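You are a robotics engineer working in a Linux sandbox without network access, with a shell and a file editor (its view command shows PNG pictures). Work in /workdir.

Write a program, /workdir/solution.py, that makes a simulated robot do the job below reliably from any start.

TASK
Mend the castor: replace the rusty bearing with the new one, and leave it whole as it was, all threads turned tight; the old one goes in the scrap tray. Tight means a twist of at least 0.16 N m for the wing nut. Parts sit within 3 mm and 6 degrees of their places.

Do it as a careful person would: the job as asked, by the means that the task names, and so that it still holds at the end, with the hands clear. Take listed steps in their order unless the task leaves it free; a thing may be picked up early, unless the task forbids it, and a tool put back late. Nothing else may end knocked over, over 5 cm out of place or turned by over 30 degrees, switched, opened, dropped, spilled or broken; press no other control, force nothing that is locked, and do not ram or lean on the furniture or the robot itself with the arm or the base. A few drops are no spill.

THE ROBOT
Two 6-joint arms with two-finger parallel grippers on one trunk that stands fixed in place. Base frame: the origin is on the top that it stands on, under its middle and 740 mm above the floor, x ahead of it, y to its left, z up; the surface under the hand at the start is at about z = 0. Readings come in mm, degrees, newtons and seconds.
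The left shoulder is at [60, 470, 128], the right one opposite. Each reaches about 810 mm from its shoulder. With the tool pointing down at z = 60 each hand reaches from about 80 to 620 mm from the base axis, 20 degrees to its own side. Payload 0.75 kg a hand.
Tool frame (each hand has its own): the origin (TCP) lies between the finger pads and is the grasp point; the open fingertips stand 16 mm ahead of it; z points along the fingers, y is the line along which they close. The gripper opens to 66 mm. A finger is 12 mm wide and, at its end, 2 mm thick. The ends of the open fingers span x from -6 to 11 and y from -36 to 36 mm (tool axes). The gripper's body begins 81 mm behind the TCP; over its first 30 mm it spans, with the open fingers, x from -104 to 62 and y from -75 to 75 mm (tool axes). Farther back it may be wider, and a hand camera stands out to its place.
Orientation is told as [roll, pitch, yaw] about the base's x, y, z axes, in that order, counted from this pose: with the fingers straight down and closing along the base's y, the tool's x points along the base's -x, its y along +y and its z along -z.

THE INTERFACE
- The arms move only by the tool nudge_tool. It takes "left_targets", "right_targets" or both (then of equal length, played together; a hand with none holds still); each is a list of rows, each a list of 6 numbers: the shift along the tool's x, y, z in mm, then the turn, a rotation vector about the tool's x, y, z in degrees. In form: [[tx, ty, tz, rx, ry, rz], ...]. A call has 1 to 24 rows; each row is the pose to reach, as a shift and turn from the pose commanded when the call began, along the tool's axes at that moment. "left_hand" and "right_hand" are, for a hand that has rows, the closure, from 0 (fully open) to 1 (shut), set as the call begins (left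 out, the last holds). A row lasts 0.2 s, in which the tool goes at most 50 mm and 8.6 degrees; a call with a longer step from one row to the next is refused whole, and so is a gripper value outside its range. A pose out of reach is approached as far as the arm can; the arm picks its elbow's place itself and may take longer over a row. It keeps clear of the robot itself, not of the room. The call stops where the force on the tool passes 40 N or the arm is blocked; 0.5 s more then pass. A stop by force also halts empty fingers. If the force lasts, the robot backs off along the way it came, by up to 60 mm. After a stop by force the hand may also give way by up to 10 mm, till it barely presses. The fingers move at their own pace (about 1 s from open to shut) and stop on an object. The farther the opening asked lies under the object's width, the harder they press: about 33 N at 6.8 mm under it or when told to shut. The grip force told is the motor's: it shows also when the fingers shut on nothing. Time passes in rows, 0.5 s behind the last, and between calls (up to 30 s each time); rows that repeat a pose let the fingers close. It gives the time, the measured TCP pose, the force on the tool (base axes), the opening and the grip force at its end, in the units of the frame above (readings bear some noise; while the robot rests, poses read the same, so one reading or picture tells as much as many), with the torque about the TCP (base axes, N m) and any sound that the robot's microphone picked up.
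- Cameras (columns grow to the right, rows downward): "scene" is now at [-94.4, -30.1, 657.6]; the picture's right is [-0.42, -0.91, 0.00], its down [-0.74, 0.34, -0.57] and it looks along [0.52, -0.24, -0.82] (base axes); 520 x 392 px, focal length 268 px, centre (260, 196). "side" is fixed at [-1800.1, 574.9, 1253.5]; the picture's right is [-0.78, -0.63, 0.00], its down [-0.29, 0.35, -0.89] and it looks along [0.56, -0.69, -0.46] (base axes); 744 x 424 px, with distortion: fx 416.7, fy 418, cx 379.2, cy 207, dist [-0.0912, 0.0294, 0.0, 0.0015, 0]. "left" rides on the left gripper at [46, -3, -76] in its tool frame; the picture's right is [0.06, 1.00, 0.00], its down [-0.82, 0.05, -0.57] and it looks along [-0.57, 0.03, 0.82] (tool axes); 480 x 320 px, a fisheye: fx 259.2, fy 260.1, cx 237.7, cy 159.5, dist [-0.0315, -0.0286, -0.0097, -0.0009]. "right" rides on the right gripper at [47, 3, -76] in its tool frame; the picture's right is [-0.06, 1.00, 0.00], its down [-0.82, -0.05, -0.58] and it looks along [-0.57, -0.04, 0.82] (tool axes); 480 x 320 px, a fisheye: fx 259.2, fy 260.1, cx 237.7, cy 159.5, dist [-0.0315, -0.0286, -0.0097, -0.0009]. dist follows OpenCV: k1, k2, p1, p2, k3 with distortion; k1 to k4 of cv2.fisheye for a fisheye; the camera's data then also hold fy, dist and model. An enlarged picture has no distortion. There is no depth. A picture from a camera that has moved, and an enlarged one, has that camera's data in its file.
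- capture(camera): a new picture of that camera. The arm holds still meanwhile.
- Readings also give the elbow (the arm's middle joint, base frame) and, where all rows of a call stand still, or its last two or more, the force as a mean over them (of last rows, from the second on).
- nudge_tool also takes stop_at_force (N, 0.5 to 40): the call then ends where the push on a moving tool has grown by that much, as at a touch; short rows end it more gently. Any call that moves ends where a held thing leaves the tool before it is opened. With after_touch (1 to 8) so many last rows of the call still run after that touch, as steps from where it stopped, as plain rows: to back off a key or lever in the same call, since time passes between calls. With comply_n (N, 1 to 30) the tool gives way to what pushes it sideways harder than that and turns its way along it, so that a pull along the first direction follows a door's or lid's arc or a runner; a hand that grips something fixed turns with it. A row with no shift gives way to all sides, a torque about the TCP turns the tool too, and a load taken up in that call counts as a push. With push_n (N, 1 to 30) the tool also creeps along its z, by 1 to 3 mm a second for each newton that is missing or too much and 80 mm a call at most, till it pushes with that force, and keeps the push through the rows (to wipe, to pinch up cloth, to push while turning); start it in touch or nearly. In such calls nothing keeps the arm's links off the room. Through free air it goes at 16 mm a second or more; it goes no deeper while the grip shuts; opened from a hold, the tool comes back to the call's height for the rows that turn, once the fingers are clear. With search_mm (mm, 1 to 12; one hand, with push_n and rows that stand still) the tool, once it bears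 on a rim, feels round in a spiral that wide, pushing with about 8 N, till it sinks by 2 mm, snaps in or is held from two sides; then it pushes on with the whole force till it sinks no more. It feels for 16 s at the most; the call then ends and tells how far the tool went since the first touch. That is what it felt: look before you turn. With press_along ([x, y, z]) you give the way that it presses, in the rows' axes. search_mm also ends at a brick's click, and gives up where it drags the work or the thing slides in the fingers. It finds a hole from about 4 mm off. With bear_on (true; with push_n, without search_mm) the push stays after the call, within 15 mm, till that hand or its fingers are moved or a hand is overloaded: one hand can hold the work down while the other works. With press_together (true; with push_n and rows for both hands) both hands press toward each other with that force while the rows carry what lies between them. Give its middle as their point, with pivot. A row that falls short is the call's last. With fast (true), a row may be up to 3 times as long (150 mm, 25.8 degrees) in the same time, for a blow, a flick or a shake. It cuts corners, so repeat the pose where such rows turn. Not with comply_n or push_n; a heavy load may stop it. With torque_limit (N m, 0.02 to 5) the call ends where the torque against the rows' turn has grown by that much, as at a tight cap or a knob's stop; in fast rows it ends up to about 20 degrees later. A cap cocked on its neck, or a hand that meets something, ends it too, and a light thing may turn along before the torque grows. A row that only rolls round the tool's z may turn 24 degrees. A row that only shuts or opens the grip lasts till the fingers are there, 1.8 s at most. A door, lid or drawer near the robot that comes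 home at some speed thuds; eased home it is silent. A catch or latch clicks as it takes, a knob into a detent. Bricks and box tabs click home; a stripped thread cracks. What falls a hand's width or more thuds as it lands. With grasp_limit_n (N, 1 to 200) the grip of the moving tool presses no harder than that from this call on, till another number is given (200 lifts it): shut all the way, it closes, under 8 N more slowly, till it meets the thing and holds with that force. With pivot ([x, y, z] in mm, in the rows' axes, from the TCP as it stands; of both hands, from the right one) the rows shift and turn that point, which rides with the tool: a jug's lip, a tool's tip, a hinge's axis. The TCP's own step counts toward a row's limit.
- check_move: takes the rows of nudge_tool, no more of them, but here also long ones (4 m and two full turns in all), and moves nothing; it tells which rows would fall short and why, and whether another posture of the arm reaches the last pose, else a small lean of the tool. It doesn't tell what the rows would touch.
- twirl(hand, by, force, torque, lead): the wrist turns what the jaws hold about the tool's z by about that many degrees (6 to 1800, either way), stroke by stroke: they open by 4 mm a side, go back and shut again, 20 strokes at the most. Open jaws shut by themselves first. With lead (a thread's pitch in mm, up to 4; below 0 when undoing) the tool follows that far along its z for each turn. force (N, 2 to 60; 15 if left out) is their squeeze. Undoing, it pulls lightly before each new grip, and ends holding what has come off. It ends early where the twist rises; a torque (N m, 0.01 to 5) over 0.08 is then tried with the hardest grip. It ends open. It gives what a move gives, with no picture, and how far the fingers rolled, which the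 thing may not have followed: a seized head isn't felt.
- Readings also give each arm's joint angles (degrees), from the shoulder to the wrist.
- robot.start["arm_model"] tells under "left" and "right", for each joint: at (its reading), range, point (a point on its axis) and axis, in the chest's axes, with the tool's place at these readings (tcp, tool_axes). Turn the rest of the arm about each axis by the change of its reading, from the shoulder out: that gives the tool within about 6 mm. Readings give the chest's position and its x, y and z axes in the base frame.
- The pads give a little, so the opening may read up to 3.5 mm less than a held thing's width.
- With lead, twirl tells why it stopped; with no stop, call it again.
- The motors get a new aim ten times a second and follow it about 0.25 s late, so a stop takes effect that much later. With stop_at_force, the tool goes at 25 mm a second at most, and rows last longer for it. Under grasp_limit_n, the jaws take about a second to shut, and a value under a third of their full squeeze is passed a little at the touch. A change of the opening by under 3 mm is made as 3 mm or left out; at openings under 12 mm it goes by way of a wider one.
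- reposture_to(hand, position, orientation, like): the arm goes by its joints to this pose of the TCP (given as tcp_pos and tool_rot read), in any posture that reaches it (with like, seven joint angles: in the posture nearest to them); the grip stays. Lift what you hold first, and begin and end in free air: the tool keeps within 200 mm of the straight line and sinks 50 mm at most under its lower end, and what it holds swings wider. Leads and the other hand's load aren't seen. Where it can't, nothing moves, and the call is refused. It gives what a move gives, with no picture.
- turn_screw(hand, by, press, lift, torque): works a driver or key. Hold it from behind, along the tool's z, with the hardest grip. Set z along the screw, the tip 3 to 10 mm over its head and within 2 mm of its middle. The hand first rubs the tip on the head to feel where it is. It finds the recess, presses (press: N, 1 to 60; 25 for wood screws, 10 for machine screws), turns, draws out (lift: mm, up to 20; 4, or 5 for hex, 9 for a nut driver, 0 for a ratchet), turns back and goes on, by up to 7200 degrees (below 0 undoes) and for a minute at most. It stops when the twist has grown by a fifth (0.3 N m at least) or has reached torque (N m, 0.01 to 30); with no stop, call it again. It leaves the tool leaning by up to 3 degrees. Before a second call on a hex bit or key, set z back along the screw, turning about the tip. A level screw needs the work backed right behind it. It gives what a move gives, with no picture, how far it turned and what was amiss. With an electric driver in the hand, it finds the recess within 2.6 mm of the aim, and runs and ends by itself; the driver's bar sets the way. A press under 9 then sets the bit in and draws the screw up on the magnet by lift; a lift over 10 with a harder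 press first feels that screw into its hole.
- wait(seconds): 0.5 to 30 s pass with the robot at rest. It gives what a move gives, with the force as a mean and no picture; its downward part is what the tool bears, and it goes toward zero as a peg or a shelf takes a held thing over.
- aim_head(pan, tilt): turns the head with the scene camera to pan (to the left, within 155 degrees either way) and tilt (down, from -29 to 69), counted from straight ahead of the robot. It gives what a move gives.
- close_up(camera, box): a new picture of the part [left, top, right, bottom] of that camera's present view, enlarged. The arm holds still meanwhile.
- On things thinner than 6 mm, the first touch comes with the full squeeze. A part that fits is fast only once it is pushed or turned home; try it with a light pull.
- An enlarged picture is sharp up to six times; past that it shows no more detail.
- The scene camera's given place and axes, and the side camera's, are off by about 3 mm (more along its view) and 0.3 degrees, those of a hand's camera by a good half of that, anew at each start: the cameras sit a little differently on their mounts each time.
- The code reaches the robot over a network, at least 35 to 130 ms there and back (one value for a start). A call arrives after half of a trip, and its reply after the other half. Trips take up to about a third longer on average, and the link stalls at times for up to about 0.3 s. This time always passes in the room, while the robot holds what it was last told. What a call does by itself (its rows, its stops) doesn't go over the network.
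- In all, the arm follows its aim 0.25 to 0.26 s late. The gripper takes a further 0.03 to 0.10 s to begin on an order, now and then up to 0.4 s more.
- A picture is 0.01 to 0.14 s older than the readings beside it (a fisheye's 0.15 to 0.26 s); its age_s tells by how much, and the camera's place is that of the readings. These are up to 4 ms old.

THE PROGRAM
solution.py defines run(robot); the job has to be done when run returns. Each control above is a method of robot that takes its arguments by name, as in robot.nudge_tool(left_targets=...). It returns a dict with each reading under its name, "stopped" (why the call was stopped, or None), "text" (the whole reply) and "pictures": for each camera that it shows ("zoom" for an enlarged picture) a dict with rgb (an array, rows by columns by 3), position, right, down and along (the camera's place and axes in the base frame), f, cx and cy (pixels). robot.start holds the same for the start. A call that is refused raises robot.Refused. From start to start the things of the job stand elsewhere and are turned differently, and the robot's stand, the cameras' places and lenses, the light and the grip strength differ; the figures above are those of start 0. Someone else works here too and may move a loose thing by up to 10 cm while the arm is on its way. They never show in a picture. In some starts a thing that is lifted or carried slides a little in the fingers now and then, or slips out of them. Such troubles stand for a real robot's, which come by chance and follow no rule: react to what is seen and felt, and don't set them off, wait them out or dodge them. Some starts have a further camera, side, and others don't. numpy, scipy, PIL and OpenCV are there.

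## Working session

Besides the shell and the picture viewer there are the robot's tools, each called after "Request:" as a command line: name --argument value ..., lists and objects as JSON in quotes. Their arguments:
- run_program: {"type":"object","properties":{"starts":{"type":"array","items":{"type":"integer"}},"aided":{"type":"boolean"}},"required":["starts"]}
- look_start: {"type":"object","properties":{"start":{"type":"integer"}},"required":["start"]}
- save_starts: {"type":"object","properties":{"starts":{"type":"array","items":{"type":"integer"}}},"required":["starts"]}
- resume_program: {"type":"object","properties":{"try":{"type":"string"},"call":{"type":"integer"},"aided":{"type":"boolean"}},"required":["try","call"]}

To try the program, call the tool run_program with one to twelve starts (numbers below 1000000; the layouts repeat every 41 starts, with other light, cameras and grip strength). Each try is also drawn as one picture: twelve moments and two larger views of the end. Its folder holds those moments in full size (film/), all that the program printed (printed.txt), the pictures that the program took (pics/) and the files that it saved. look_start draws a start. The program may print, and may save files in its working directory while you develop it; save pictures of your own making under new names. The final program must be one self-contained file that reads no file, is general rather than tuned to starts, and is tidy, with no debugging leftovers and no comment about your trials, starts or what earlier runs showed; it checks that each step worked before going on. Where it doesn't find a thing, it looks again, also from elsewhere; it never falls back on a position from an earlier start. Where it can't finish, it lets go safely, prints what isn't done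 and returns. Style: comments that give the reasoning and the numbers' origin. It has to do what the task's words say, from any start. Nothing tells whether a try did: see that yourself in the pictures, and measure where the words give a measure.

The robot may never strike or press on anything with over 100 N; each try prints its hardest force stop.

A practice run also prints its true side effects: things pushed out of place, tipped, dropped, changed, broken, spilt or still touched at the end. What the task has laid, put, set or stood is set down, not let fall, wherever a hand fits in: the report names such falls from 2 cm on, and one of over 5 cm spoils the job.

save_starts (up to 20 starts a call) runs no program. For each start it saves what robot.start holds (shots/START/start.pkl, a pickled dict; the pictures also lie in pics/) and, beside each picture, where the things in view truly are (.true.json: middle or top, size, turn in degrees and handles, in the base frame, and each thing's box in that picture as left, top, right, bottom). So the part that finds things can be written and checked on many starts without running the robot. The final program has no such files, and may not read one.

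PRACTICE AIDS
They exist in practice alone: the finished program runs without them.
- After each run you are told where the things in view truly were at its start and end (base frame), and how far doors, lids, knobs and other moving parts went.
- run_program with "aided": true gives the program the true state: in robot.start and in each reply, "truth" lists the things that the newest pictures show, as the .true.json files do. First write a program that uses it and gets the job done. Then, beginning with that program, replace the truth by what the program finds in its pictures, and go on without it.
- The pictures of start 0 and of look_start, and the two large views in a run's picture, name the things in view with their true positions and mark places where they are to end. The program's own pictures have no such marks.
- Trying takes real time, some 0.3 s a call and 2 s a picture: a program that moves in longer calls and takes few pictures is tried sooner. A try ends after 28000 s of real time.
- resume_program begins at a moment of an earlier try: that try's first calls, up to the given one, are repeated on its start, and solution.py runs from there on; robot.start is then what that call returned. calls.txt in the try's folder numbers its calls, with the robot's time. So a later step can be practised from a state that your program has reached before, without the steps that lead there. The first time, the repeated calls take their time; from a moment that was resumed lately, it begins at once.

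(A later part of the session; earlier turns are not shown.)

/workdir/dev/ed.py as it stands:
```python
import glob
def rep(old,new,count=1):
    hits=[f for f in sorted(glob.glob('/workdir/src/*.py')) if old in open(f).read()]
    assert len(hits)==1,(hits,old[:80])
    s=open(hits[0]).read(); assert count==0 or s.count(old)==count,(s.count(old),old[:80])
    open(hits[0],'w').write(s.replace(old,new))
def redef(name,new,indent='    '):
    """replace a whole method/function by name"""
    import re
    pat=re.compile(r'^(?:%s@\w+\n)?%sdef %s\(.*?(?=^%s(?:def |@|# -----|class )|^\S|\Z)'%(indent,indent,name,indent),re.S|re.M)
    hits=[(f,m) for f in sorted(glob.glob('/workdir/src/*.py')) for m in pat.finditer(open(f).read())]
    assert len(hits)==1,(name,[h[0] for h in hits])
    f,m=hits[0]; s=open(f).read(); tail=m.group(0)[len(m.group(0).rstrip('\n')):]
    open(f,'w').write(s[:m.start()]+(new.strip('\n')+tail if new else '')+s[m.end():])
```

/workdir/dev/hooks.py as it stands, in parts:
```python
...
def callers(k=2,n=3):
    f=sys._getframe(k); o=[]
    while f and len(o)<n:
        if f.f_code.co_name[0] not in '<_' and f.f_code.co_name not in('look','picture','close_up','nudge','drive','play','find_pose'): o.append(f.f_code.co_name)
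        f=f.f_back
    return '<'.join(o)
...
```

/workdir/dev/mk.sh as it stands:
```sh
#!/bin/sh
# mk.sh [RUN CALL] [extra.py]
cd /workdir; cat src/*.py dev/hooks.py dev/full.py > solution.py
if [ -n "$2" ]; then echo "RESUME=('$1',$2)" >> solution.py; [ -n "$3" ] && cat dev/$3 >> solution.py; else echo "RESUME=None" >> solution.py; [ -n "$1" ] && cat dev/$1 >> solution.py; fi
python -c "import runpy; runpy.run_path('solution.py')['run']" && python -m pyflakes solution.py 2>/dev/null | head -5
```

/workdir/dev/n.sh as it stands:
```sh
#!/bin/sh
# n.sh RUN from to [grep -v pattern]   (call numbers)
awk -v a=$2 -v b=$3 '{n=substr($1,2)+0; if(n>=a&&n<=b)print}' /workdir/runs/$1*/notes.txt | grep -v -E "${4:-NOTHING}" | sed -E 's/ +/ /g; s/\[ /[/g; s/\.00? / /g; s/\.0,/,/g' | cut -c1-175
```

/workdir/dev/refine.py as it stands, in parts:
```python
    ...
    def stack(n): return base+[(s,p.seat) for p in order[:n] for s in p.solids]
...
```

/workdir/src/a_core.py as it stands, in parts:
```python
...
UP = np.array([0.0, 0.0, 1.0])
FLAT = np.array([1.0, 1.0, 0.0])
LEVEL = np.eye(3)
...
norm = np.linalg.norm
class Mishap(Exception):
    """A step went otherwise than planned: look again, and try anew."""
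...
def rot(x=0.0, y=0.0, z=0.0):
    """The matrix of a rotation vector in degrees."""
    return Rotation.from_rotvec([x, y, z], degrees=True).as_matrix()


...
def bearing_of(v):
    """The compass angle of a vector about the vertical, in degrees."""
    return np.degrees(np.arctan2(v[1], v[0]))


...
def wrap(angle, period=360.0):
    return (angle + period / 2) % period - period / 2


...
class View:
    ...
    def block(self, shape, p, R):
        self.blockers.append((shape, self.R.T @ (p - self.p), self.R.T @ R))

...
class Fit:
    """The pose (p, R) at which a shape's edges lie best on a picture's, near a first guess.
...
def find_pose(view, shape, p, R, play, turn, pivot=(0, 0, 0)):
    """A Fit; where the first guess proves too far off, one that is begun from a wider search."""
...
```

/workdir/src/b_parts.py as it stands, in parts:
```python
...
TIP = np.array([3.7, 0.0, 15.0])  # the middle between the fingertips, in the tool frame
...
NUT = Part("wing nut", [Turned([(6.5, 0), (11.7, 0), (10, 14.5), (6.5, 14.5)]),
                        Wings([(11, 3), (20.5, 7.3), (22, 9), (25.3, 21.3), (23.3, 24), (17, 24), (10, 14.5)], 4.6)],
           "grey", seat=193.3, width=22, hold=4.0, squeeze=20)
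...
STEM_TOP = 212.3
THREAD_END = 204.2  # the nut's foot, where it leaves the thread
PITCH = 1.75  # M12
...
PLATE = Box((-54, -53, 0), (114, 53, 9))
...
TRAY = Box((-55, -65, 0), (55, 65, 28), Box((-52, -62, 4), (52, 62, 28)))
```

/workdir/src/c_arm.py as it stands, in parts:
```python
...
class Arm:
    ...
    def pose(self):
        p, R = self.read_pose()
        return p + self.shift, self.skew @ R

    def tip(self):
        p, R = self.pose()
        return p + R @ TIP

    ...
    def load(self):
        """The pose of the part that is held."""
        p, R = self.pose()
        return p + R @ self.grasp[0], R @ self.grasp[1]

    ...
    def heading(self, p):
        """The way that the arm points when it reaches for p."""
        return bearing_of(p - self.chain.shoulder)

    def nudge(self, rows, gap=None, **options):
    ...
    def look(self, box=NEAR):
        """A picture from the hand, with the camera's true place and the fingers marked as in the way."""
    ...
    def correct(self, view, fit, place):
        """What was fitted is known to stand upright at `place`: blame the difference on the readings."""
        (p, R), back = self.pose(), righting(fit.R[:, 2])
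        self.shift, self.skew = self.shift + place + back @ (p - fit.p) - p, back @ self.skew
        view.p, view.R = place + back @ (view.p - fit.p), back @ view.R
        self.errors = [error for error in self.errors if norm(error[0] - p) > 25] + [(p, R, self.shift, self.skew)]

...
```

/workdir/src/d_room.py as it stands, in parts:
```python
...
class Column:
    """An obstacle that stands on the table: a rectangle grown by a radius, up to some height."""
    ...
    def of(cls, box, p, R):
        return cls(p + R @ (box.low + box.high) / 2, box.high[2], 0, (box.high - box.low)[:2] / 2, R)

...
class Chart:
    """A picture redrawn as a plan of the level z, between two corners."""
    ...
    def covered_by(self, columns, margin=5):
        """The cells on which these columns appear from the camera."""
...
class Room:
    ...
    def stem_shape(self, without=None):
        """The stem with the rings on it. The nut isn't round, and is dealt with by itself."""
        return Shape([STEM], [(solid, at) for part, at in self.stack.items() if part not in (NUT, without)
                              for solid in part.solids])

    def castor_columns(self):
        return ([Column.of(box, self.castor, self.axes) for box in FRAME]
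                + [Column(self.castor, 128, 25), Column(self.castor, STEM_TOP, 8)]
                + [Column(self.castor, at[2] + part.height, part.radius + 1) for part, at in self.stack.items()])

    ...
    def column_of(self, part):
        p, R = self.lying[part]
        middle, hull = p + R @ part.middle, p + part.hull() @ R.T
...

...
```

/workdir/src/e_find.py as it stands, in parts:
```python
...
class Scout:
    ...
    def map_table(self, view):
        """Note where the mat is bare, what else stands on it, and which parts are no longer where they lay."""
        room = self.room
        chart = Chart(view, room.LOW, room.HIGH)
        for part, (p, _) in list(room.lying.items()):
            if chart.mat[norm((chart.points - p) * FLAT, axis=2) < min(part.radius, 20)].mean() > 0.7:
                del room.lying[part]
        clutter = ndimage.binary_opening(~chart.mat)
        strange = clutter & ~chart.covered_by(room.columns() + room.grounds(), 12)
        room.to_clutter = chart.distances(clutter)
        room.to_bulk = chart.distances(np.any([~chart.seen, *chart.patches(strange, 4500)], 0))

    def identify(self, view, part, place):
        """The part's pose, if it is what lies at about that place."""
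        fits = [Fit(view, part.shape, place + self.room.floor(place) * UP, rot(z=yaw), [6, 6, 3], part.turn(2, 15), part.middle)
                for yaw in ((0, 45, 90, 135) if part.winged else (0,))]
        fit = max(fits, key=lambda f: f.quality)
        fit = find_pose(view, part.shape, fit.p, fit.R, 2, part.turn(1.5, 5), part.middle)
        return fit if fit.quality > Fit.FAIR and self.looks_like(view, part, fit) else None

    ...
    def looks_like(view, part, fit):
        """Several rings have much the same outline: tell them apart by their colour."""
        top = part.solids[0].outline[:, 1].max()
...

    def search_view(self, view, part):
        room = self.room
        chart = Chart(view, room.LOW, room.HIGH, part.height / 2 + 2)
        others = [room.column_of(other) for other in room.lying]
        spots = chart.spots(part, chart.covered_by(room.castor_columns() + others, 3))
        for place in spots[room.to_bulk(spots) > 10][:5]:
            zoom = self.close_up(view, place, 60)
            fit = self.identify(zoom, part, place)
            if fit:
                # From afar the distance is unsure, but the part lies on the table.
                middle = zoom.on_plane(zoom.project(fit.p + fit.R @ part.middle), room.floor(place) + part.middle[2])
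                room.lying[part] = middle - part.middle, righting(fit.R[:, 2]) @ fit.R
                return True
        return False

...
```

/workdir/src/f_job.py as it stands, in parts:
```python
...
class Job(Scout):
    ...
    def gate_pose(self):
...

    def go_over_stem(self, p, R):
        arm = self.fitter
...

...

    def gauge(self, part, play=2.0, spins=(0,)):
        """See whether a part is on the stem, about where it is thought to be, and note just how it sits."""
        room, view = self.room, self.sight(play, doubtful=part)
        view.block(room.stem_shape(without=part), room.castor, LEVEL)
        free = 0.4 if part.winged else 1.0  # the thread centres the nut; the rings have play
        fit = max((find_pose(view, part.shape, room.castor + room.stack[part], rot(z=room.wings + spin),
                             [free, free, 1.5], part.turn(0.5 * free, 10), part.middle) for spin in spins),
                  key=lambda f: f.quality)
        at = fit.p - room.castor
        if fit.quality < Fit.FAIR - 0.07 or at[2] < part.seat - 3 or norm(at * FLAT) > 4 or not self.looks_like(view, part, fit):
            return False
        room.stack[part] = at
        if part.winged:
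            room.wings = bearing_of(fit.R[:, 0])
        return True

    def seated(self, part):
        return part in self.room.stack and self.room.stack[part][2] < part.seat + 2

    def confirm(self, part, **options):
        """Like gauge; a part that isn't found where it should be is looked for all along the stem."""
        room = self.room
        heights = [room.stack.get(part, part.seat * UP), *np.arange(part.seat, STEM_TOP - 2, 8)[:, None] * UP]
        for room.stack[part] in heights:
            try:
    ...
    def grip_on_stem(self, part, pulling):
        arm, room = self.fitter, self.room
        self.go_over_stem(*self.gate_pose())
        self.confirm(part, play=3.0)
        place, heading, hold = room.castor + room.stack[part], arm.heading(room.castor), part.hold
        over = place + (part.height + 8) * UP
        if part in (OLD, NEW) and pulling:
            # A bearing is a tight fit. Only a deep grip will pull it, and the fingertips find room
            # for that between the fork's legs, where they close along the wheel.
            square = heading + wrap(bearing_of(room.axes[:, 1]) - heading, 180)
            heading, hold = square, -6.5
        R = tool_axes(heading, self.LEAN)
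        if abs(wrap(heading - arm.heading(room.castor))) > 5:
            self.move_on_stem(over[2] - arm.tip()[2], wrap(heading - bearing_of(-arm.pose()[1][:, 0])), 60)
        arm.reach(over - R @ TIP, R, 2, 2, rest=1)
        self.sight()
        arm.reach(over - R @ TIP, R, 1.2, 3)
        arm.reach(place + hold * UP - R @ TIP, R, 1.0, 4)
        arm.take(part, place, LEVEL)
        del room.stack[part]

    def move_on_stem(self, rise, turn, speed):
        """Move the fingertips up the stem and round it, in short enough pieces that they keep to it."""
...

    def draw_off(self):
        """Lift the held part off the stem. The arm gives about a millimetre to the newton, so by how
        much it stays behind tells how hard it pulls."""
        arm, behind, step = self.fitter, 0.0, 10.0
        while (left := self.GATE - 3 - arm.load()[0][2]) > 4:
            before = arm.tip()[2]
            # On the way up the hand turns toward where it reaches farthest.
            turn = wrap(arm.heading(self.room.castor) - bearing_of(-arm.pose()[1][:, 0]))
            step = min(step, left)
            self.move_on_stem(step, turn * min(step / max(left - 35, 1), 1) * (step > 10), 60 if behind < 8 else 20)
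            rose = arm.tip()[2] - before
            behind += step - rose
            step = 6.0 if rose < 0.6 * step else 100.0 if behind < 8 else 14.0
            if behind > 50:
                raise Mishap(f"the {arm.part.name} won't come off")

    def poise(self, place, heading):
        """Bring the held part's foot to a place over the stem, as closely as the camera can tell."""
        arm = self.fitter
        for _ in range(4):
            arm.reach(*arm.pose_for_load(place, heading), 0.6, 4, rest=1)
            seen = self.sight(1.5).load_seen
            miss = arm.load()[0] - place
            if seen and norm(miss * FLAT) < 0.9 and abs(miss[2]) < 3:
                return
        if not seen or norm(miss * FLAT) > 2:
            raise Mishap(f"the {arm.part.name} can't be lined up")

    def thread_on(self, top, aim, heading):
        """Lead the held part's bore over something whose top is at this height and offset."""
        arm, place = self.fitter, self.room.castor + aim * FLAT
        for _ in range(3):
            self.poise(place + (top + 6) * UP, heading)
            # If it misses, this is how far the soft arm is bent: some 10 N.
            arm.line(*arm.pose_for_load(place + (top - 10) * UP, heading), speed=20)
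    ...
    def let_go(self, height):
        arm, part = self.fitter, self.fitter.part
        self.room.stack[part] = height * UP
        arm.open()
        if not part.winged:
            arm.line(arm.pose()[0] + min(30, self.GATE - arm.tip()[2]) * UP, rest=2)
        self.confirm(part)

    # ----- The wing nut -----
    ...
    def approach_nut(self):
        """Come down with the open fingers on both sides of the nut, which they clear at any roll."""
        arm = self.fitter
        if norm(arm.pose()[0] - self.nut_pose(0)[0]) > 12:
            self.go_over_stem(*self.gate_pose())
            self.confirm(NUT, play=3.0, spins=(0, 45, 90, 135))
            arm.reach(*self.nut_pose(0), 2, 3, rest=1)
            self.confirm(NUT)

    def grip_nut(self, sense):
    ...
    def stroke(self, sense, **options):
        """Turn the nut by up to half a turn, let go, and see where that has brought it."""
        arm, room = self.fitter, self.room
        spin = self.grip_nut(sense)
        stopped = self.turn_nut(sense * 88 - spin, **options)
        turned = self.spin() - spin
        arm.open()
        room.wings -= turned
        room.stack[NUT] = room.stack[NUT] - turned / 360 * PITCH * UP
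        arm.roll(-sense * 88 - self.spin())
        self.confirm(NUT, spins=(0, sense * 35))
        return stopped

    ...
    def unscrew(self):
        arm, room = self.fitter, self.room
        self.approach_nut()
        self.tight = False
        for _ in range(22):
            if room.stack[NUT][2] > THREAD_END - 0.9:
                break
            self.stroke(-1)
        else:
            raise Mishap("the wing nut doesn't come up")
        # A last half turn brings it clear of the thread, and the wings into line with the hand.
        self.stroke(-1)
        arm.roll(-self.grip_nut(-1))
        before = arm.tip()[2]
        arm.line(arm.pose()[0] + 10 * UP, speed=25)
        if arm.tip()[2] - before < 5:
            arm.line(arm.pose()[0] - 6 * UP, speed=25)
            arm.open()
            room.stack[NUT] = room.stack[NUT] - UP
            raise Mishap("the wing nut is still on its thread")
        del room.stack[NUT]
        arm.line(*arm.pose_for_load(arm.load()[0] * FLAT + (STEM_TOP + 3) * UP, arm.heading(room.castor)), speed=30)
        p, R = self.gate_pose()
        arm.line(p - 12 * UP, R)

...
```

View /tmp/a.png

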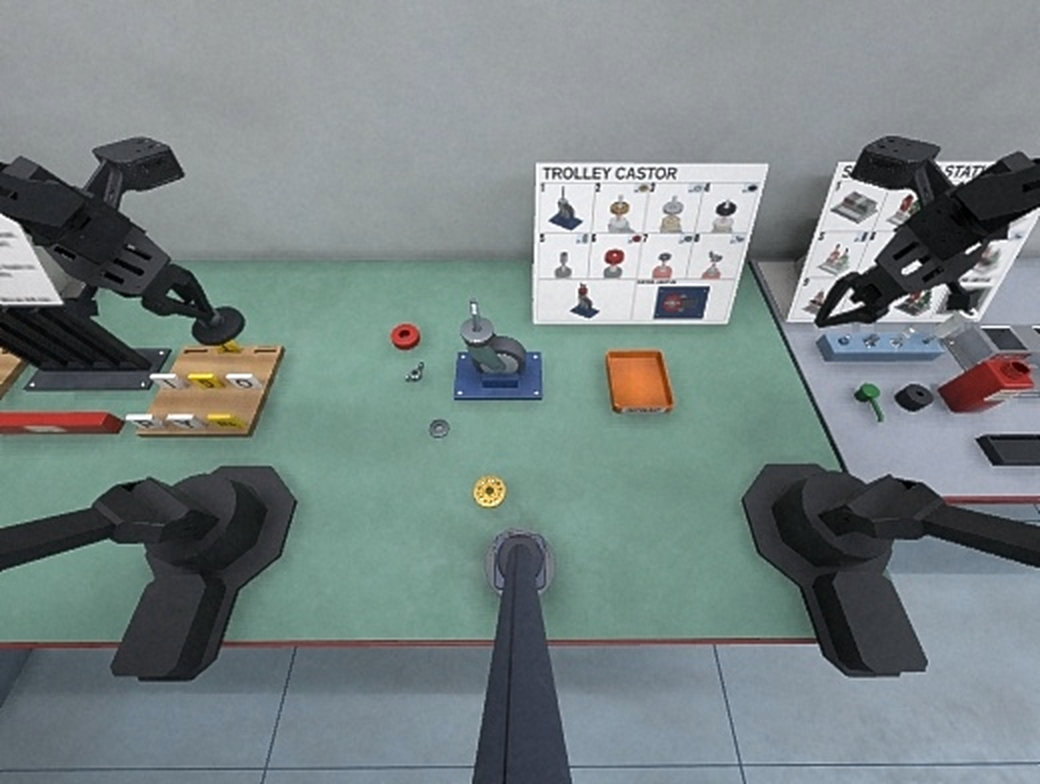

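```bash
cd /workdir/dev; cat > /tmp/e.py <<'E'
import sys; sys.path.insert(0,'/workdir/dev')
from ed import *
redef('sight','''
    def sight(self, play=2.0, doubtful=None, view=None):
        """Correct the fitter's pose by a look at the castor, leaving out a part whose place is in doubt."""
        arm, room = self.fitter, self.room
        view = view or arm.look()
        blockers = list(view.blockers)
        for part in {doubtful, NUT} & room.stack.keys():
            view.block(part.shape, room.castor + room.stack[part], rot(z=room.wings))
        # A look down the stem tells least about the height, which the readings keep best.
        fit = find_pose(view, room.stem_shape(doubtful), room.castor, LEVEL, np.multiply(play, [1, 1, 0.4]),
                        np.multiply(play, [0.4, 0.4, 0]), 160 * UP)
        view.blockers = blockers
        if fit.quality < Fit.FAIR:
            raise Mishap("the castor doesn't look as it should")
        arm.correct(view, fit, room.castor)
        return view

    def fit_on_stem(self, view, part, places, spins=(0,)):
        """The best fit of a part near any of these places, with the rest of the stack in the way."""
        room, blockers = self.room, list(view.blockers)
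        view.block(room.stem_shape(without=part), room.castor, LEVEL)
        free = 0.4 if part.winged else 1.0  # the thread centres the nut; the rings have play
        fits = [Fit(view, part.shape, room.castor + at, rot(z=room.wings + spin), [free, free, 1.5],
                    part.turn(0.5 * free, 10), part.middle) for at in places for spin in spins]
        view.blockers = blockers
        return max(fits, key=lambda fit: fit.quality * (fit.p[2] > part.seat - 3))
''')
redef('gauge','''
    def gauge(self, part, play=2.0, spins=(0,)):
        """See just how a part sits on the stem; if it isn't as expected, look all along the stem."""
        room, view = self.room, self.sight(play, doubtful=part)
        expected = room.stack.pop(part)
        fit = self.fit_on_stem(view, part, [expected], spins)
        if fit.quality < Fit.GOOD:
            heights = np.arange(part.seat, STEM_TOP - 3, 4)
            fit = self.fit_on_stem(view, part, [expected, *np.outer(heights, UP)],
                                   range(0, 180, 30) if part.winged else spins)
        if fit.quality < Fit.FAIR or not self.looks_like(view, part, fit):
            raise Mishap(f"the {part.name} isn't on the stem")
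        at = room.stack[part] = fit.p - room.castor
        if part.winged:
            # How far the wings have turned tells the nut's height more finely than its outline does.
            turned = wrap(bearing_of(fit.R[:, 0]) - room.wings, 180)
            room.wings += turned
            reckoned = expected[2] + turned / 360 * PITCH
            if abs(at[2] - reckoned) < 2:
                at[2] = 0.75 * reckoned + 0.25 * at[2]
        elif at[2] < part.seat + 2:
            at[2] = part.seat
            self.sight(1.0, view=view)
''')
redef('confirm','')
rep('self.confirm(part, play=3.0)\n        place','self.gauge(part, play=3.0)\n        place')
rep('        self.confirm(part)\n','        self.gauge(part)\n')
rep('self.confirm(NUT, play=3.0, spins=(0, 45, 90, 135))','self.gauge(NUT, play=3.0)')
rep('self.confirm(NUT)\n','self.gauge(NUT)\n')
rep('self.confirm(NUT, spins=(0, sense * 35))','self.gauge(NUT, spins=(0, sense * 35))  # the fingers may slip till they bear on the wings')
rep('''            self.go_over_stem(*self.gate_pose())
            self.confirm(part, play=3.0, spins=(0, 45, 90, 135) if part.winged else (0,))
''','''            self.go_over_stem(*self.gate_pose())
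            self.room.stack[part] = part.seat * UP
            self.gauge(part, play=3.0)
''')
redef('draw_off','''
    def draw_off(self):
        """Lift the held part off the stem. The arm gives about a millimetre to the newton, so by how
        much it stays behind tells how hard it pulls."""
        arm, behind, step, alone = self.fitter, 0.0, 16.0, False
        while (left := self.GATE - 3 - arm.load()[0][2]) > 4:
            before = arm.tip()[2]
            # On the way up the hand turns toward where it reaches farthest.
            turn = wrap(arm.heading(self.room.castor) - bearing_of(-arm.pose()[1][:, 0]))
            step = min(step, left)
            self.move_on_stem(step, turn * min(step / max(left - 35, 1), 1) * alone, 60 if behind < 8 else 20)
            rose = arm.tip()[2] - before
            behind += step - rose
            step = 6.0 if rose < 0.6 * step else 100.0 if behind < 8 else 14.0
            if behind > 50:
                raise Mishap(f"the {arm.part.name} won't come off")
            if not alone and arm.load()[0][2] > arm.part.seat + 9:
                self.shed()
                alone = True

    def shed(self):
        """The ring that the held part lay on may cling to it. Rocking them on the stem parts the two."""
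        arm, room = self.fitter, self.room
        for below in [part for part in room.stack if abs(part.seat + part.height - arm.part.seat) < 1]:
            for axis in (0, 1, 0, 1, None):
                view = self.sight(doubtful=below)
                hanging = arm.load()[0] - room.castor - below.height * UP
                if self.fit_on_stem(view, below, [room.stack[below], hanging]).p[2] < hanging[2] - 4:
                    break
                if axis is None:
                    raise Mishap(f"the {below.name} clings to the {arm.part.name}")
                arm.nudge([[0, 0, 0, *angle * LEVEL[axis]] for angle in (3.5, 7, 7, 3.5, 0, -3.5, -7, -7, -3.5, 0, 0)],
                          pivot=TIP.tolist())
''')
rep('''            if room.stack[NUT][2] > THREAD_END - 0.9:
                break
            self.stroke(-1)
        else:
            raise Mishap("the wing nut doesn't come up")
        # A last half turn brings it clear of the thread, and the wings into line with the hand.
        self.stroke(-1)
''','''            if room.stack[NUT][2] > THREAD_END:
                break
            self.stroke(-1)
        else:
            raise Mishap("the wing nut doesn't come up")
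        # A last quarter turn or so brings the wings into line with the hand.
''')
rep('''            if chart.mat[norm((chart.points - p) * FLAT, axis=2) < min(part.radius, 20)].mean() > 0.7:
''','''            if chart.mat[norm((chart.points - p) * FLAT, axis=2) < min(part.radius, 20)].mean() > 0.95:
''')
rep('''        chart = Chart(view, room.LOW, room.HIGH)
        for part''','''        chart = Chart(view, np.subtract(room.LOW, 60), np.add(room.HIGH, 60))
        for part''')
redef('columns','''
    def tray_walls(self):
        (p, R), (x, y, top) = self.tray, TRAY.high
        return [Column(p + R @ [a * (x - 2), b * (y - 2), 0], top, 2, (abs(b) * x, abs(a) * y), R)
                for a, b in ((1, 0), (-1, 0), (0, 1), (0, -1))]

    def columns(self, without=None, plate=True):
        return (self.castor_columns() + [Column.of(PLATE, self.castor, self.axes)] * plate
                + (self.tray_walls() if self.tray else [])
                + [self.column_of(part) for part in self.lying if part is not without])
''')
rep('''        others = [room.column_of(other) for other in room.lying]
        spots = chart.spots(part, chart.covered_by(room.castor_columns() + others, 3))
        for place in spots[room.to_bulk(spots) > 10][:5]:
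''','''        # Seen at a grazing angle, nothing can be told apart.
        grazing = norm((chart.points - view.p) * FLAT, axis=2) > 1.6 * view.p[2]
        spots = chart.spots(part, grazing | chart.covered_by(room.columns(plate=False), 3))
        for place in spots[room.to_bulk(spots) > 10][:4]:
''')
rep('''        fit = find_pose(view, part.shape, fit.p, fit.R, 2, part.turn(1.5, 5), part.middle)
        return fit if fit.quality > Fit.FAIR and''','''        fit = Fit(view, part.shape, fit.p, fit.R, 2, part.turn(1.5, 5), part.middle)
        return fit if fit.quality > Fit.FAIR and''')
E
python /tmp/e.py; sed -i "s/'drive','play','find_pose')/'drive','play','find_pose','fit_on_stem')/" hooks.py; ./mk.sh 028 197; grep -n "confirm" ../src/*.py
```

```text
(no output)
```

Request:
resume_program --try "028_start13" --call 197 --aided true

```text
start 13: the program ran to its end; ended at 637 s after 213 calls; force stops 3, the hardest at 40 N; side effects: castor ring old is still touched; picture: runs/032_start13/film.png
truly, at the start (base frame, mm): new bearing middle [116.0, 50.0, 5.0], turned 70.0 degrees; top race middle [350.0, 70.0, 141.0], turned -90.0 degrees; dust cover middle [350.0, 70.0, 151.0], turned -90.0 degrees; steel sleeve middle [350.0, 70.0, 172.0], turned -90.0 degrees; red bumper middle [350.0, 70.0, 168.0], turned -90.0 degrees; thick washer middle [350.0, 70.0, 190.0], turned -90.0 degrees; wing nut middle [350.0, 70.0, 206.0], turned -90.0 degrees; rusty bearing middle [350.0, 70.0, 133.0], turned -90.0 degrees; castor scrap top [330.0, -230.0, 4.0], turned -90.0 degrees; letter o tile middle [320.0, 515.0, 29.0], turned -90.0 degrees; rupee tile middle [235.0, 515.0, 29.0], turned -90.0 degrees; figure nine tile middle [320.0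, 585.0, 29.0], turned -90.0 degrees; letter y tile middle [235.0, 585.0, 29.0], turned -90.0 degrees; figure one tile middle [405.0, 585.0, 29.0], turned -90.0 degrees; tile stand middle [320.0, 585.0, 8.0], turned -90.0 degrees; letter i tile middle [320.0, 655.0, 29.0], turned -90.0 degrees
truly, at the end (base frame, mm): new bearing middle [116.0, 50.0, 5.0], turned 70.0 degrees; top race middle [234.0, 57.0, 4.0], turned -110.0 degrees; dust cover middle [462.0, 342.0, 6.0], turned -55.0 degrees; steel sleeve middle [368.0, 312.0, 15.0], turned -46.0 degrees; red bumper middle [444.0, 237.0, 11.0], turned -66.0 degrees; thick washer middle [235.0, 147.0, 3.0], turned -96.0 degrees; wing nut middle [351.0, 205.0, 12.0], turned -36.0 degrees; rusty bearing middle [274.0, -402.0, 313.0], turned 138.0 degrees; castor scrap top [330.0, -230.0, 4.0], turned -90.0 degrees; rupee tile middle [235.0, 515.0, 29.0], turned -90.0 degrees; letter o tile middle [320.0, 515.0, 29.0], turned -90.0 degrees; letter y tile middle [235.0, 585.0, 29.0], turned -90.0 degrees; scrap tray middle [330.0, -230.0, 14.0], turned -90.0 degrees; figure nine tile middle [320.0, 585.0, 29.0], turned -90.0 degrees; tile stand middle [320.0, 585.0, 8.0], turned -90.0 degrees; valve ball middle [410.0, -650.0, 44.0], turned -90.0 degrees
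   [295] stopped: stopped in row 3 (left hand): the force on the tool passed its limit at 40 N (the readings are from after the stop); the commanded pose is n
Putting the rusty bearing in the scrap tray: stopped in row 3 (left hand): the force on the tool passed its limit at 40 N (the readings are from after the stop); the commanded pose is now the measured one
   [297] stopped: stopped in row 1 (left hand): the held thing left the tool; the commanded pose is now the measured one
Putting the rusty bearing in the scrap tray: the rusty bearing has left the fingers
   [355] stopped: stopped in row 6 (left hand): the force on the tool passed its limit at 40 N (the readings are from after the stop); the commanded pose is n
Putting the rusty bearing in the scrap tray: stopped in row 6 (left hand): the force on the tool passed its limit at 40 N (the readings are from after the stop); the commanded pose is now the measured one
   [363] stopped: stopped in row 3 (left hand): the force on the tool passed its limit at 40 N (the readings are from after the stop); the commanded pose is n
Putting the rusty bearing in the scrap tray: stopped in row 3 (left hand): the force on the tool passed its limit at 40 N (the readings are from after the stop); the commanded pose is now the measured one
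Putting the rusty bearing in the scrap tray: the place to set it down has changed
Putting the rusty bearing in the scrap tray: the place to set it down has changed
Traceback (most recent call last):
  File "solution.py", line 1794, in run
    main(J)
    ~~~~^^^
  File "solution.py", line 1798, in main
    def main(J): J.mend()
                 ~~~~~~^^
  File "solution.py", line 1698, in mend
    self.persist(lambda: self.is_done(part, goal), lambda: self.advance(part, goal), f"Putting the {part.name} {goal}")
    ~~~~~~~~~~~~^^^^^^^^^^^^^^^^^^^^^^^^^^^^^^^^^^^^^^^^^^^^^^^^^^^^^^^^^^^^^^^^^^^^^^^^^^^^^^^^^^^^^^^^^^^^^^^^^^^^^^^
  File "solution.py", line 1686, in persist
    raise Impasse(f"{what}: {mishap}") from None
<run_path>.Impasse: Putting the rusty bearing in the scrap tray: the place to set it down has changed
left [('rusty bearing', 'in the scrap tray')] calls 410 pics 48 real 294 cpu 20
```

```bash
cd /workdir/dev; grep -E "STEP|MISHAP" ../runs/032*/notes.txt | cut -c1-120; ./n.sh 032 209 216 'colour' ; ./n.sh 032 278 366 'colour|fit.*(identify|find_tray)' | cut -c1-150 | head -120
```

```text
[197] == STEP steel sleeve stem -> aside t 298 cpu 1
[212] == STEP steel sleeve held -> aside t 320 cpu 2
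[221] == STEP dust cover stem -> aside t 335 cpu 2
[236] == STEP dust cover held -> aside t 357 cpu 3
[245] == STEP top race stem -> aside t 372 cpu 4
[264] == STEP top race held -> aside t 399 cpu 4
[273] == STEP rusty bearing stem -> in the scrap tray t 413 cpu 5
[295] !! MISHAP stopped in row 3 (left hand): the force on the tool passed its limit at 40 N (the readings are from afte
[297] !! MISHAP the rusty bearing has left the fingers line<move_on_stem<draw_off<withdraw
[300] == STEP rusty bearing lost -> in the scrap tray t 450 cpu 5
[335] == STEP rusty bearing stem -> in the scrap tray t 528 cpu 16
[355] !! MISHAP stopped in row 6 (left hand): the force on the tool passed its limit at 40 N (the readings are from afte
[363] !! MISHAP stopped in row 3 (left hand): the force on the tool passed its limit at 40 N (the readings are from afte
[372] == STEP rusty bearing held -> in the scrap tray t 577 cpu 17
[381] == STEP rusty bearing lying -> in the scrap tray t 592 cpu 17
[394] == STEP rusty bearing held -> in the scrap tray t 616 cpu 18
[402] !! MISHAP the place to set it down has changed check_ground<set_down<advance<persist
[402] == STEP rusty bearing held -> in the scrap tray t 626 cpu 19
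[410] !! MISHAP the place to set it down has changed check_ground<set_down<advance<persist
[209] l take<grip_on_stem 1 tip [348.9 72.7 169. ] F [7. -10. 2.] Tz 0.01 gap 20.80 j7 2 
[210] l line<move_on_stem 4 tip [348.2 73.7 182.1] F [2. -2. -8.] Tz 0.03 gap 19.70 j7 2 
[211] fit 2 check_load<sight steel sleeve q 0.71 moved [1.2 -1.9 -1.3 1.1 -0.6 -0. ] p [350.2 71.5 168.8] tilt 1.5 TRUE [349, 70, 185.0] 170 -74 1
[211] fit 2 sight<shed Turned q 0.63 moved [0.5 -0.6 0.1 -0.1 -0. -0. ] p [350.6 70.3 0.1] tilt 0.1
[211] fit 2 sight<shed Turned q 0.64 moved [0.5 -0.5 0.2 -0.2 -0.1 -0. ] p [350.8 70.3 0.2] tilt 0.2
[211] fit 2 sight<shed Turned q 0.53 moved [1.2 -1.1 -0. -0.1 -0.5 0. ] p [353.3 68.9 0.2] tilt 0.6
[211] fit 2 sight<shed Turned q 0.72 moved [3. -0.8 -0.9 0.9 -1.7 0. ] p [357.9 73.1 -0.8] tilt 2.0
[211] fit 2 sight<shed Turned q 0.70 moved [0.8 -0.2 0. -0.2 -1. -0. ] p [361.5 72.5 -0.7] tilt 2.8
[211] shift l [-2.9 4.9 3. ] [-2.5 5. 0. ]
[211] fit 2 shed<draw_off dust cover q 0.79 moved [-3.8 0.8 0.2 -0.1 0.1 0. ] p [346.3 72.1 145.2] tilt 0.2 TRUE [350, 70, 151.0] 145 -90 0
[211] fit 2 shed<draw_off dust cover q 0.47 moved [-2.2 0.6 -1. -0.1 -0. -0. ] p [344.6 73.2 156.8] tilt 0.1 TRUE [350, 70, 151.0] 145 -90 0
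[212] l line<move_on_stem 9 tip [343.2 76. 253.1] F [-7. 10. -8.] Tz 0.13 gap 19.70 j7 0 
[212] == STEP steel sleeve held -> aside t 320 cpu 2
[213] l swing<travel 13 tip [362.1 313.9 155.9] F [8. -4. 2.] Tz 0.08 gap 19.70 j7 2 
[214] l swing<travel 9 tip [364. 316.3 84.8] F [3. 1. 4.] Tz -0.07 gap 19.70 j7 2 
[215] fit 3 check_load<check_ground steel sleeve q 0.93 moved [-0. 0.4 0.4 -0.3 0.4 -0. ] p [366.7 315.1 72. ] tilt 0.6 TRUE [368, 312, 87.0] 72 -46 1
[216] l line<reach 7 tip [363.3 315.9 24. ] F [2. 1. 4.] Tz -0.05 gap 19.70 j7 6 
[278] l line<move_on_stem 5 tip [351.6 69. 181.1] F [-1. 3. 2.] Tz -0.16 gap 65.90 j7 41 
[279] l line<move_on_stem 5 tip [350.3 68.4 144.6] F [1. -1. 4.] Tz -0.13 gap 65.90 j7 61 
[280] l trim<reach 4 tip [349.7 72.4 143.6] F [-5. 11. -2.] Tz -0.15 gap 65.90 j7 61 
[281] l trim<reach 4 tip [348.7 72.3 143.3] F [-5. 10. -3.] Tz -0.17 gap 65.90 j7 61 
[282] fit 16 sight<grip_on_stem Turned q 0.84 moved [-0. 0.4 1.3 0.1 -0.2 0. ] p [350.7 72. 1.3] tilt 0.3
[282] shift l [-1.2 2.8 0.5] [-1.9 2.3 0. ]
[283] l trim<reach 3 tip [349.9 70.6 140.9] F [8. -12. 2.] Tz -0.07 gap 65.90 j7 61 
[284] l trim<reach 3 tip [349.9 71.9 146.2] F [7. -14. 2.] Tz -0.08 gap 65.90 j7 62 
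[285] l trim<reach 3 tip [349.9 72.1 144.9] F [8. -11. 2.] Tz -0.12 gap 65.90 j7 62 
[286] l line<reach 4 tip [350.2 71. 123.8] F [2. -2. 4.] Tz -0.11 gap 65.90 j7 63 
[287] l trim<reach 3 tip [349.7 71.4 121.2] F [4. -6. 8.] Tz -0.09 gap 65.90 j7 64 
[288] l take<grip_on_stem 1 tip [349.7 70.7 121.1] F [2. -2. 3.] Tz -0.06 gap 50.80 j7 64 
[289] l line<move_on_stem 4 tip [347.3 71.2 125. ] F [-2. 6. -20.] Tz 0.05 gap 51 j7 64 
[290] l line<move_on_stem 3 tip [346.1 71.3 128.4] F [0. 2. -20.] Tz 0.05 gap 51 j7 63 
[291] l line<move_on_stem 3 tip [344.9 71.4 131.8] F [1. 1. -20.] Tz 0.12 gap 51 j7 63 
[292] l line<move_on_stem 3 tip [345.2 71.9 132.1] F [8. -14. -16.] Tz 0.22 gap 51 j7 58 
[293] l line<move_on_stem 3 tip [345.3 72.2 132.3] F [15. -25. -14.] Tz 0.22 gap 51 j7 53 
[294] l line<move_on_stem 3 tip [345.3 72.4 132.6] F [16. -28. -13.] Tz 0.21 gap 51 j7 48 
[295] STOP stopped in row 3 (left hand): the force on the tool passed its limit at 40 N (the readings are from after the stop); the commanded pose is 
[295] !! MISHAP stopped in row 3 (left hand): the force on the tool passed its limit at 40 N (the readings are from after the stop); the commanded pos
[295] l line<move_on_stem 3 tip [345.6 72.9 133.2] F [2. -2. 2.] Tz -0.19 gap 51 j7 46 
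[296] l line<move_on_stem 4 tip [339.7 70.9 141. ] F [-2. 2. -5.] Tz 0.16 gap 44 j7 45 
[297] STOP stopped in row 1 (left hand): the held thing left the tool; the commanded pose is now the measured one
[297] !! MISHAP the rusty bearing has left the fingers line<move_on_stem<draw_off<withdraw
[297] l line<move_on_stem 3 tip [342.7 73. 147.1] F [3. -4. 5.] Tz 0.04 gap 11.10 j7 45 
[298] l open<withdraw 1 tip [342.6 72.6 147. ] F [-1. 3. -1.] Tz 0.01 gap 65.60 j7 45 
[299] l roll<withdraw 2 tip [344.7 73.1 147.3] F [4. -6. 2.] Tz 0.15 gap 65.60 j7 8 
[300] l line<withdraw 10 tip [348.1 70.9 241.3] F [-2. -0. -6.] Tz 0.14 gap 65.60 j7 1 
[300] == STEP rusty bearing lost -> in the scrap tray t 450 cpu 5
[301] l swing<travel 17 tip [241.3 380.7 307.5] F [4. -0. 6.] Tz -0.18 gap 65.60 j7 0 
[306] l swing<travel 18 tip [451.5 242.1 212.6] F [-12. 4. -5.] Tz 0.10 gap 65.60 j7 -63 
[307] fit 20 hand_views<take_stock Box q 0.73 moved [-2.7 7.8 8.1 1.6 -0.4 0.5] p [348. 81.4 8.1] tilt 1.7 yaw -90
[307] shift l [1.1 -0.1 -12.2] [-3.4 2.3 -0. ]
[308] l swing<travel 11 tip [378.2 324. 216.6] F [9. -4. 4.] Tz 0.12 gap 65.60 j7 -69 
[309] fit 21 hand_views<take_stock Box q 0.75 moved [-4.2 6.3 3.5 0.2 1.3 0.1] p [344. 77.8 3.5] tilt 1.3 yaw -91
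[309] shift l [1.9 -6. -15.6] [-3.6 1. -0.1]
[310] l swing<travel 18 tip [236.5 378.4 307.4] F [3. -1. 6.] Tz -0.11 gap 65.60 j7 1 
[311] r swing<travel 4 tip [241.3 -374.4 304.1] F [-4. 1. -6.] Tz -0.13 gap 65.90 j7 0 
[312] r open<use 1 tip [241.3 -374.4 304.2] F [-4. -0. -5.] Tz -0.15 gap 65.90 j7 0 
[313] fit 22 calibrate<use Fingers q 1 moved [-3.1 -0.8 0.9 -0. -0. 0. ] p [238. -375.3 320.5] tilt 165.3
[314] r swing<travel 16 tip [331. -128.6 211.9] F [-6. -8. -4.] Tz 0.10 gap 65.90 j7 -0 
[315] fit 23 hand_views<take_stock Box q 0.42 moved [6.1 -0.8 -0.7 0.3 -1. -0.1] p [357.6 70.9 -0.7] tilt 1 yaw -91
[315] fit 23 hand_views<take_stock Box q 0.74 moved [13.2 -7.3 16.7 0.6 0.5 -3.4] p [362.6 64.9 16.7] tilt 0.9 yaw -94
[315] fit 23 hand_views<take_stock Box q 0.75 moved [0.4 0.4 -0.7 -0.3 -0.1 -0.5] p [363.1 64.9 16. ] tilt 0.6 yaw -94
[315] shift r [-14.7 7.8 -14.9] [-0.4 -0.5 0. ]
[316] r swing<travel 17 tip [239.7 -375.9 304.7] F [4. 3. 4.] Tz -0.07 gap 65.90 j7 -5 
[317] l swing<travel 22 tip [296.8 191.4 213. ] F [-5. 6. -4.] Tz 0.08 gap 65.60 j7 -67 
[318] l swing<travel 3 tip [297.2 187.8 214.4] F [-7. 5. -4.] Tz 0.14 gap 65.60 j7 -68 
[319] fit 24 hand_views<take_stock Box q 0.94 moved [-3.8 5. 11.9 1.7 -0.1 0.2] p [346.5 78.7 11.9] tilt 1.7 yaw -90
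[319] shift l [1.3 3.5 -12.9] [-3.9 1.9 -0. ]
[320] l swing<travel 22 tip [240.6 375.6 306.2] F [3. -3. 5.] Tz -0.14 gap 65.60 j7 -0 
[321] l swing<travel 3 tip [240.1 378.6 303.3] F [-0. 3. -2.] Tz -0.19 gap 65.60 j7 1 
[322] r swing<travel 16 tip [353.7 -397.2 210.6] F [-5. 1. -2.] Tz -0.08 gap 65.90 j7 -77 
[323] fit 25 hand_views<take_stock Box q 0.27 moved [-6.4 2.2 2.7 -0.4 -0.7 0.2] p [344.6 72.9 2.7] tilt 0.8 yaw -90
[323] fit 25 hand_views<take_stock Box q 0.67 moved [19.8 -15. -10.1 0.1 1.2 -1.2] p [368.3 56.5 -10.1] tilt 1.2 yaw -92
[323] fit 25 hand_views<take_stock Box q 0.68 moved [0.3 -0.8 0.3 -0.2 -0.1 -0.5] p [368.8 55.5 -9.9] tilt 1.1 yaw -92
[323] shift r [-37.8 23.7 -5.3] [-0.4 -1.5 -0. ]
[325] r swing<travel 16 tip [238.3 -376.5 305.5] F [1. -0. -3.] Tz 0.10 gap 65.90 j7 -13 
[326] l swing<travel 21 tip [408.7 148.4 210.6] F [-10. 8. -6.] Tz 0.14 gap 65.60 j7 -60 
[327] fit 27 hand_views<take_stock Box q 0.72 moved [2.6 -0.1 2.2 -0.1 0.1 0.4] p [352.5 71.1 2.2] tilt 0.2 yaw -90
[327] shift l [-1.9 -0.2 -14.1] [-3.4 2.2 -0. ]
[329] l swing<travel 19 tip [258.7 336.6 216.7] F [5. -4. 5.] Tz -0.13 gap 65.60 j7 0 
[330] fit 29 hand_views<take_stock Box q 1 moved [-0.1 -1.3 2.1 -0.6 -0.2 0.3] p [350.3 69.1 2.1] tilt 0.7 yaw -90
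[330] shift l [2.7 -6.3 -14.4] [-3. 1.2 -0. ]
[331] l swing<travel 22 tip [245.5 129.4 211. ] F [-6. 9. -6.] Tz 0.13 gap 65.60 j7 -64 
[332] l swing<travel 3 tip [241.2 125.9 213.7] F [0. 1. -4.] Tz 0.16 gap 65.60 j7 -65 
[333] fit 30 hand_views<take_stock Box q 0.77 moved [0.1 0.2 3.7 -0.5 0.1 0.2] p [350. 70.9 3.7] tilt 0.5 yaw -90
[333] shift l [0.9 2.1 -16.4] [-3.5 1.7 -0. ]
[334] l swing<travel 20 tip [350. 68.1 242.9] F [-8. 12. -7.] Tz -0.13 gap 65.60 j7 0 
[335] fit 31 sight<gauge Turned q 0.89 moved [-0.5 -0.3 0.2 0.1 0.2 -0. ] p [349. 71.2 0.2] tilt 0.2
[335] shift l [-1. 3.6 1.6] [-1.9 1.9 0. ]
[335] fit 31 gauge<find_again rusty bearing q 0.87 moved [1.1 -0. -1. 0. 0.1 0. ] p [351.2 71.3 127. ] tilt 0.1 TRUE [350, 71, 135.0] 126 -115 7
[335] fit 31 sight<gauge Turned q 0.86 moved [-0.1 0.1 -0.1 0.1 0.1 0. ] p [349.9 71.5 -0.1] tilt 0.1
[335] shift l [-1. 3.6 1.7] [-1.9 1.9 0. ]
[335] == STEP rusty bearing stem -> in the scrap tray t 528 cpu 16
[336] fit 32 sight<gauge Turned q 0.90 moved [0.2 -0.2 0.1 -0.3 -0.2 0. ] p [351. 70.3 0.1] tilt 0.4
[336] shift l [-0.8 3.3 1.5] [-1.6 2.1 0. ]
[336] fit 32 gauge<grip_on_stem rusty bearing q 0.88 moved [-0.1 0.3 -1.3 0. 0.1 -0. ] p [351. 71.6 126.7] tilt 0.1 TRUE [350, 71, 135.0] 126 -115 7
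[336] fit 32 sight<gauge Turned q 0.90 moved [-0.1 0.1 -0.1 0.1 0.1 0. ] p [349.8 71.7 -0.1] tilt 0.1
[336] shift l [-0.9 3.3 1.6] [-1.7 2. 0. ]
[337] l line<move_on_stem 5 tip [352.2 65.1 207.7] F [1. -2. 5.] Tz -0.14 gap 65.60 j7 20 
[338] l line<move_on_stem 5 tip [353.6 65.6 167.7] F [1. -2. 4.] Tz -0.08 gap 65.60 j7 41 
[339] l line<move_on_stem 5 tip [352.5 67. 127.3] F [1. -1. 3.] Tz -0.09 gap 65.60 j7 60 
[340] l line<reach 5 tip [350.3 71.6 135.8] F [8. -11. 2.] Tz -0.10 gap 65.60 j7 63 
[341] l trim<reach 4 tip [350.3 73.3 143.2] F [-1. 0. -5.] Tz 0.12 gap 65.60 j7 62 
[342] fit 33 sight<grip_on_stem Turned q 0.56 moved [1.1 0.3 0.1 0. -0.2 -0. ] p [351.9 71.6 0.1] tilt 0.2
[342] fit 33 sight<grip_on_stem Turned q 0.56 moved [0.9 0.2 0.1 0.1 -0.7 -0. ] p [352.9 71.8 0.1] tilt 0.7
[342] fit 33 sight<grip_on_stem Turned q 0.58 moved [-0.1 -0. -0.1 0. -0.2 -0. ] p [353.4 71.8 0. ] tilt 0.9
[342] fit 33 sight<grip_on_stem Turned q 0.55 moved [0.8 0.3 3.5 -0. 0.7 0. ] p [348.9 71.5 3.6] tilt 0.7
[342] fit 33 sight<grip_on_stem Turned q 0.56 moved [-0.1 -0. 0.1 0. -0. 0. ] p [348.9 71.6 3.7] tilt 0.7
[342] shift l [-2. 3.1 1.6] [-1.7 2.3 0. ]
[343] l trim<reach 3 tip [351.1 71.9 147.7] F [-1. 3. -4.] Tz 0.07 gap 65.60 j7 62 
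[344] l trim<reach 3 tip [352.3 70.2 146.5] F [7. -14. 2.] Tz 0.16 gap 65.60 j7 62 
[345] l trim<reach 3 tip [350.3 70.9 145.8] F [4. -8. 0.] Tz -0.02 gap 65.60 j7 62 
[346] l line<reach 4 tip [348.9 69.6 122.4] F [6. -13. 2.] Tz -0.15 gap 65.60 j7 63 
[347] l trim<reach 3 tip [348.5 69.1 122.3] F [2. -8. 0.] Tz 0.08 gap 65.60 j7 63 
[348] l trim<reach 3 tip [348.4 69.3 122.3] F [4. -12. 2.] Tz 0.13 gap 65.60 j7 63 
[349] l trim<reach 3 tip [351.5 71.6 123.1] F [3. -9. 4.] Tz -0.13 gap 65.60 j7 63 
[350] l take<grip_on_stem 1 tip [351.8 71.4 123.2] F [5. -13. 5.] Tz 0.17 gap 49.40 j7 63 
[351] l line<move_on_stem 4 tip [351.3 71.6 123.4] F [-2. 3. -27.] Tz 0 gap 49.40 j7 62 
[352] l line<move_on_stem 3 tip [351.2 71.4 124.2] F [2. 2. -32.] Tz 0 gap 49.40 j7 62 
[353] l line<move_on_stem 3 tip [351.1 71.5 129. ] F [0. -0. -29.] Tz 0.02 gap 49.40 j7 62 
[354] l line<move_on_stem 6 tip [351.1 71.5 138.9] F [2. -1. -33.] Tz 0.04 gap 49.40 j7 61 
[355] STOP stopped in row 6 (left hand): the force on the tool passed its limit at 40 N (the readings are from after the stop); the commanded pose is 
[355] !! MISHAP stopped in row 6 (left hand): the force on the tool passed its limit at 40 N (the readings are from after the stop); the commanded pos
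[355] l line<move_on_stem 6 tip [351.3 71.8 139. ] F [-1. 3. -2.] Tz -0.27 gap 49.40 j7 50 
[356] l line<move_on_stem 4 tip [351.1 71.8 139.1] F [-3. 7. -26.] Tz 0.14 gap 49.10 j7 50 
[357] l line<move_on_stem 3 tip [351. 71.7 139.4] F [8. -11. -19.] Tz 0.33 gap 49.10 j7 46 
[358] l line<move_on_stem 3 tip [351.1 71.6 139.7] F [13. -23. -15.] Tz 0.28 gap 49.10 j7 41 
[359] l line<move_on_stem 3 tip [350.9 71.6 139.9] F [9. -15. -21.] Tz 0.26 gap 49.10 j7 37 
[360] l line<move_on_stem 3 tip [350.7 71.5 140.4] F [10. -16. -25.] Tz 0.20 gap 49.10 j7 34 
[361] l line<move_on_stem 3 tip [350.5 71.5 140.9] F [11. -16. -30.] Tz 0.07 gap 49.10 j7 30 
[362] l line<move_on_stem 3 tip [350.2 71.3 142.9] F [12. -18. -32.] Tz 0.07 gap 49.10 j7 27 
[363] STOP stopped in row 3 (left hand): the force on the tool passed its limit at 40 N (the readings are from after the stop); the commanded pose is 
[363] !! MISHAP stopped in row 3 (left hand): the force on the tool passed its limit at 40 N (the readings are from after the stop); the commanded pos
[363] l line<move_on_stem 3 tip [350.4 71.8 147.8] F [0. 3. -1.] Tz -0.08 gap 49.10 j7 24 
[364] l line<move_on_stem 4 tip [350. 71.8 148. ] F [-5. 10. -27.] Tz 0.05 gap 49.10 j7 24 
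[365] l line<move_on_stem 3 tip [350. 71.6 150.4] F [-5. 7. -28.] Tz 0.08 gap 49.10 j7 21 
[366] l line<move_on_stem 3 tip [350. 71.7 152.4] F [0. -1. -24.] Tz 0.21 gap 49.10 j7 19 
```

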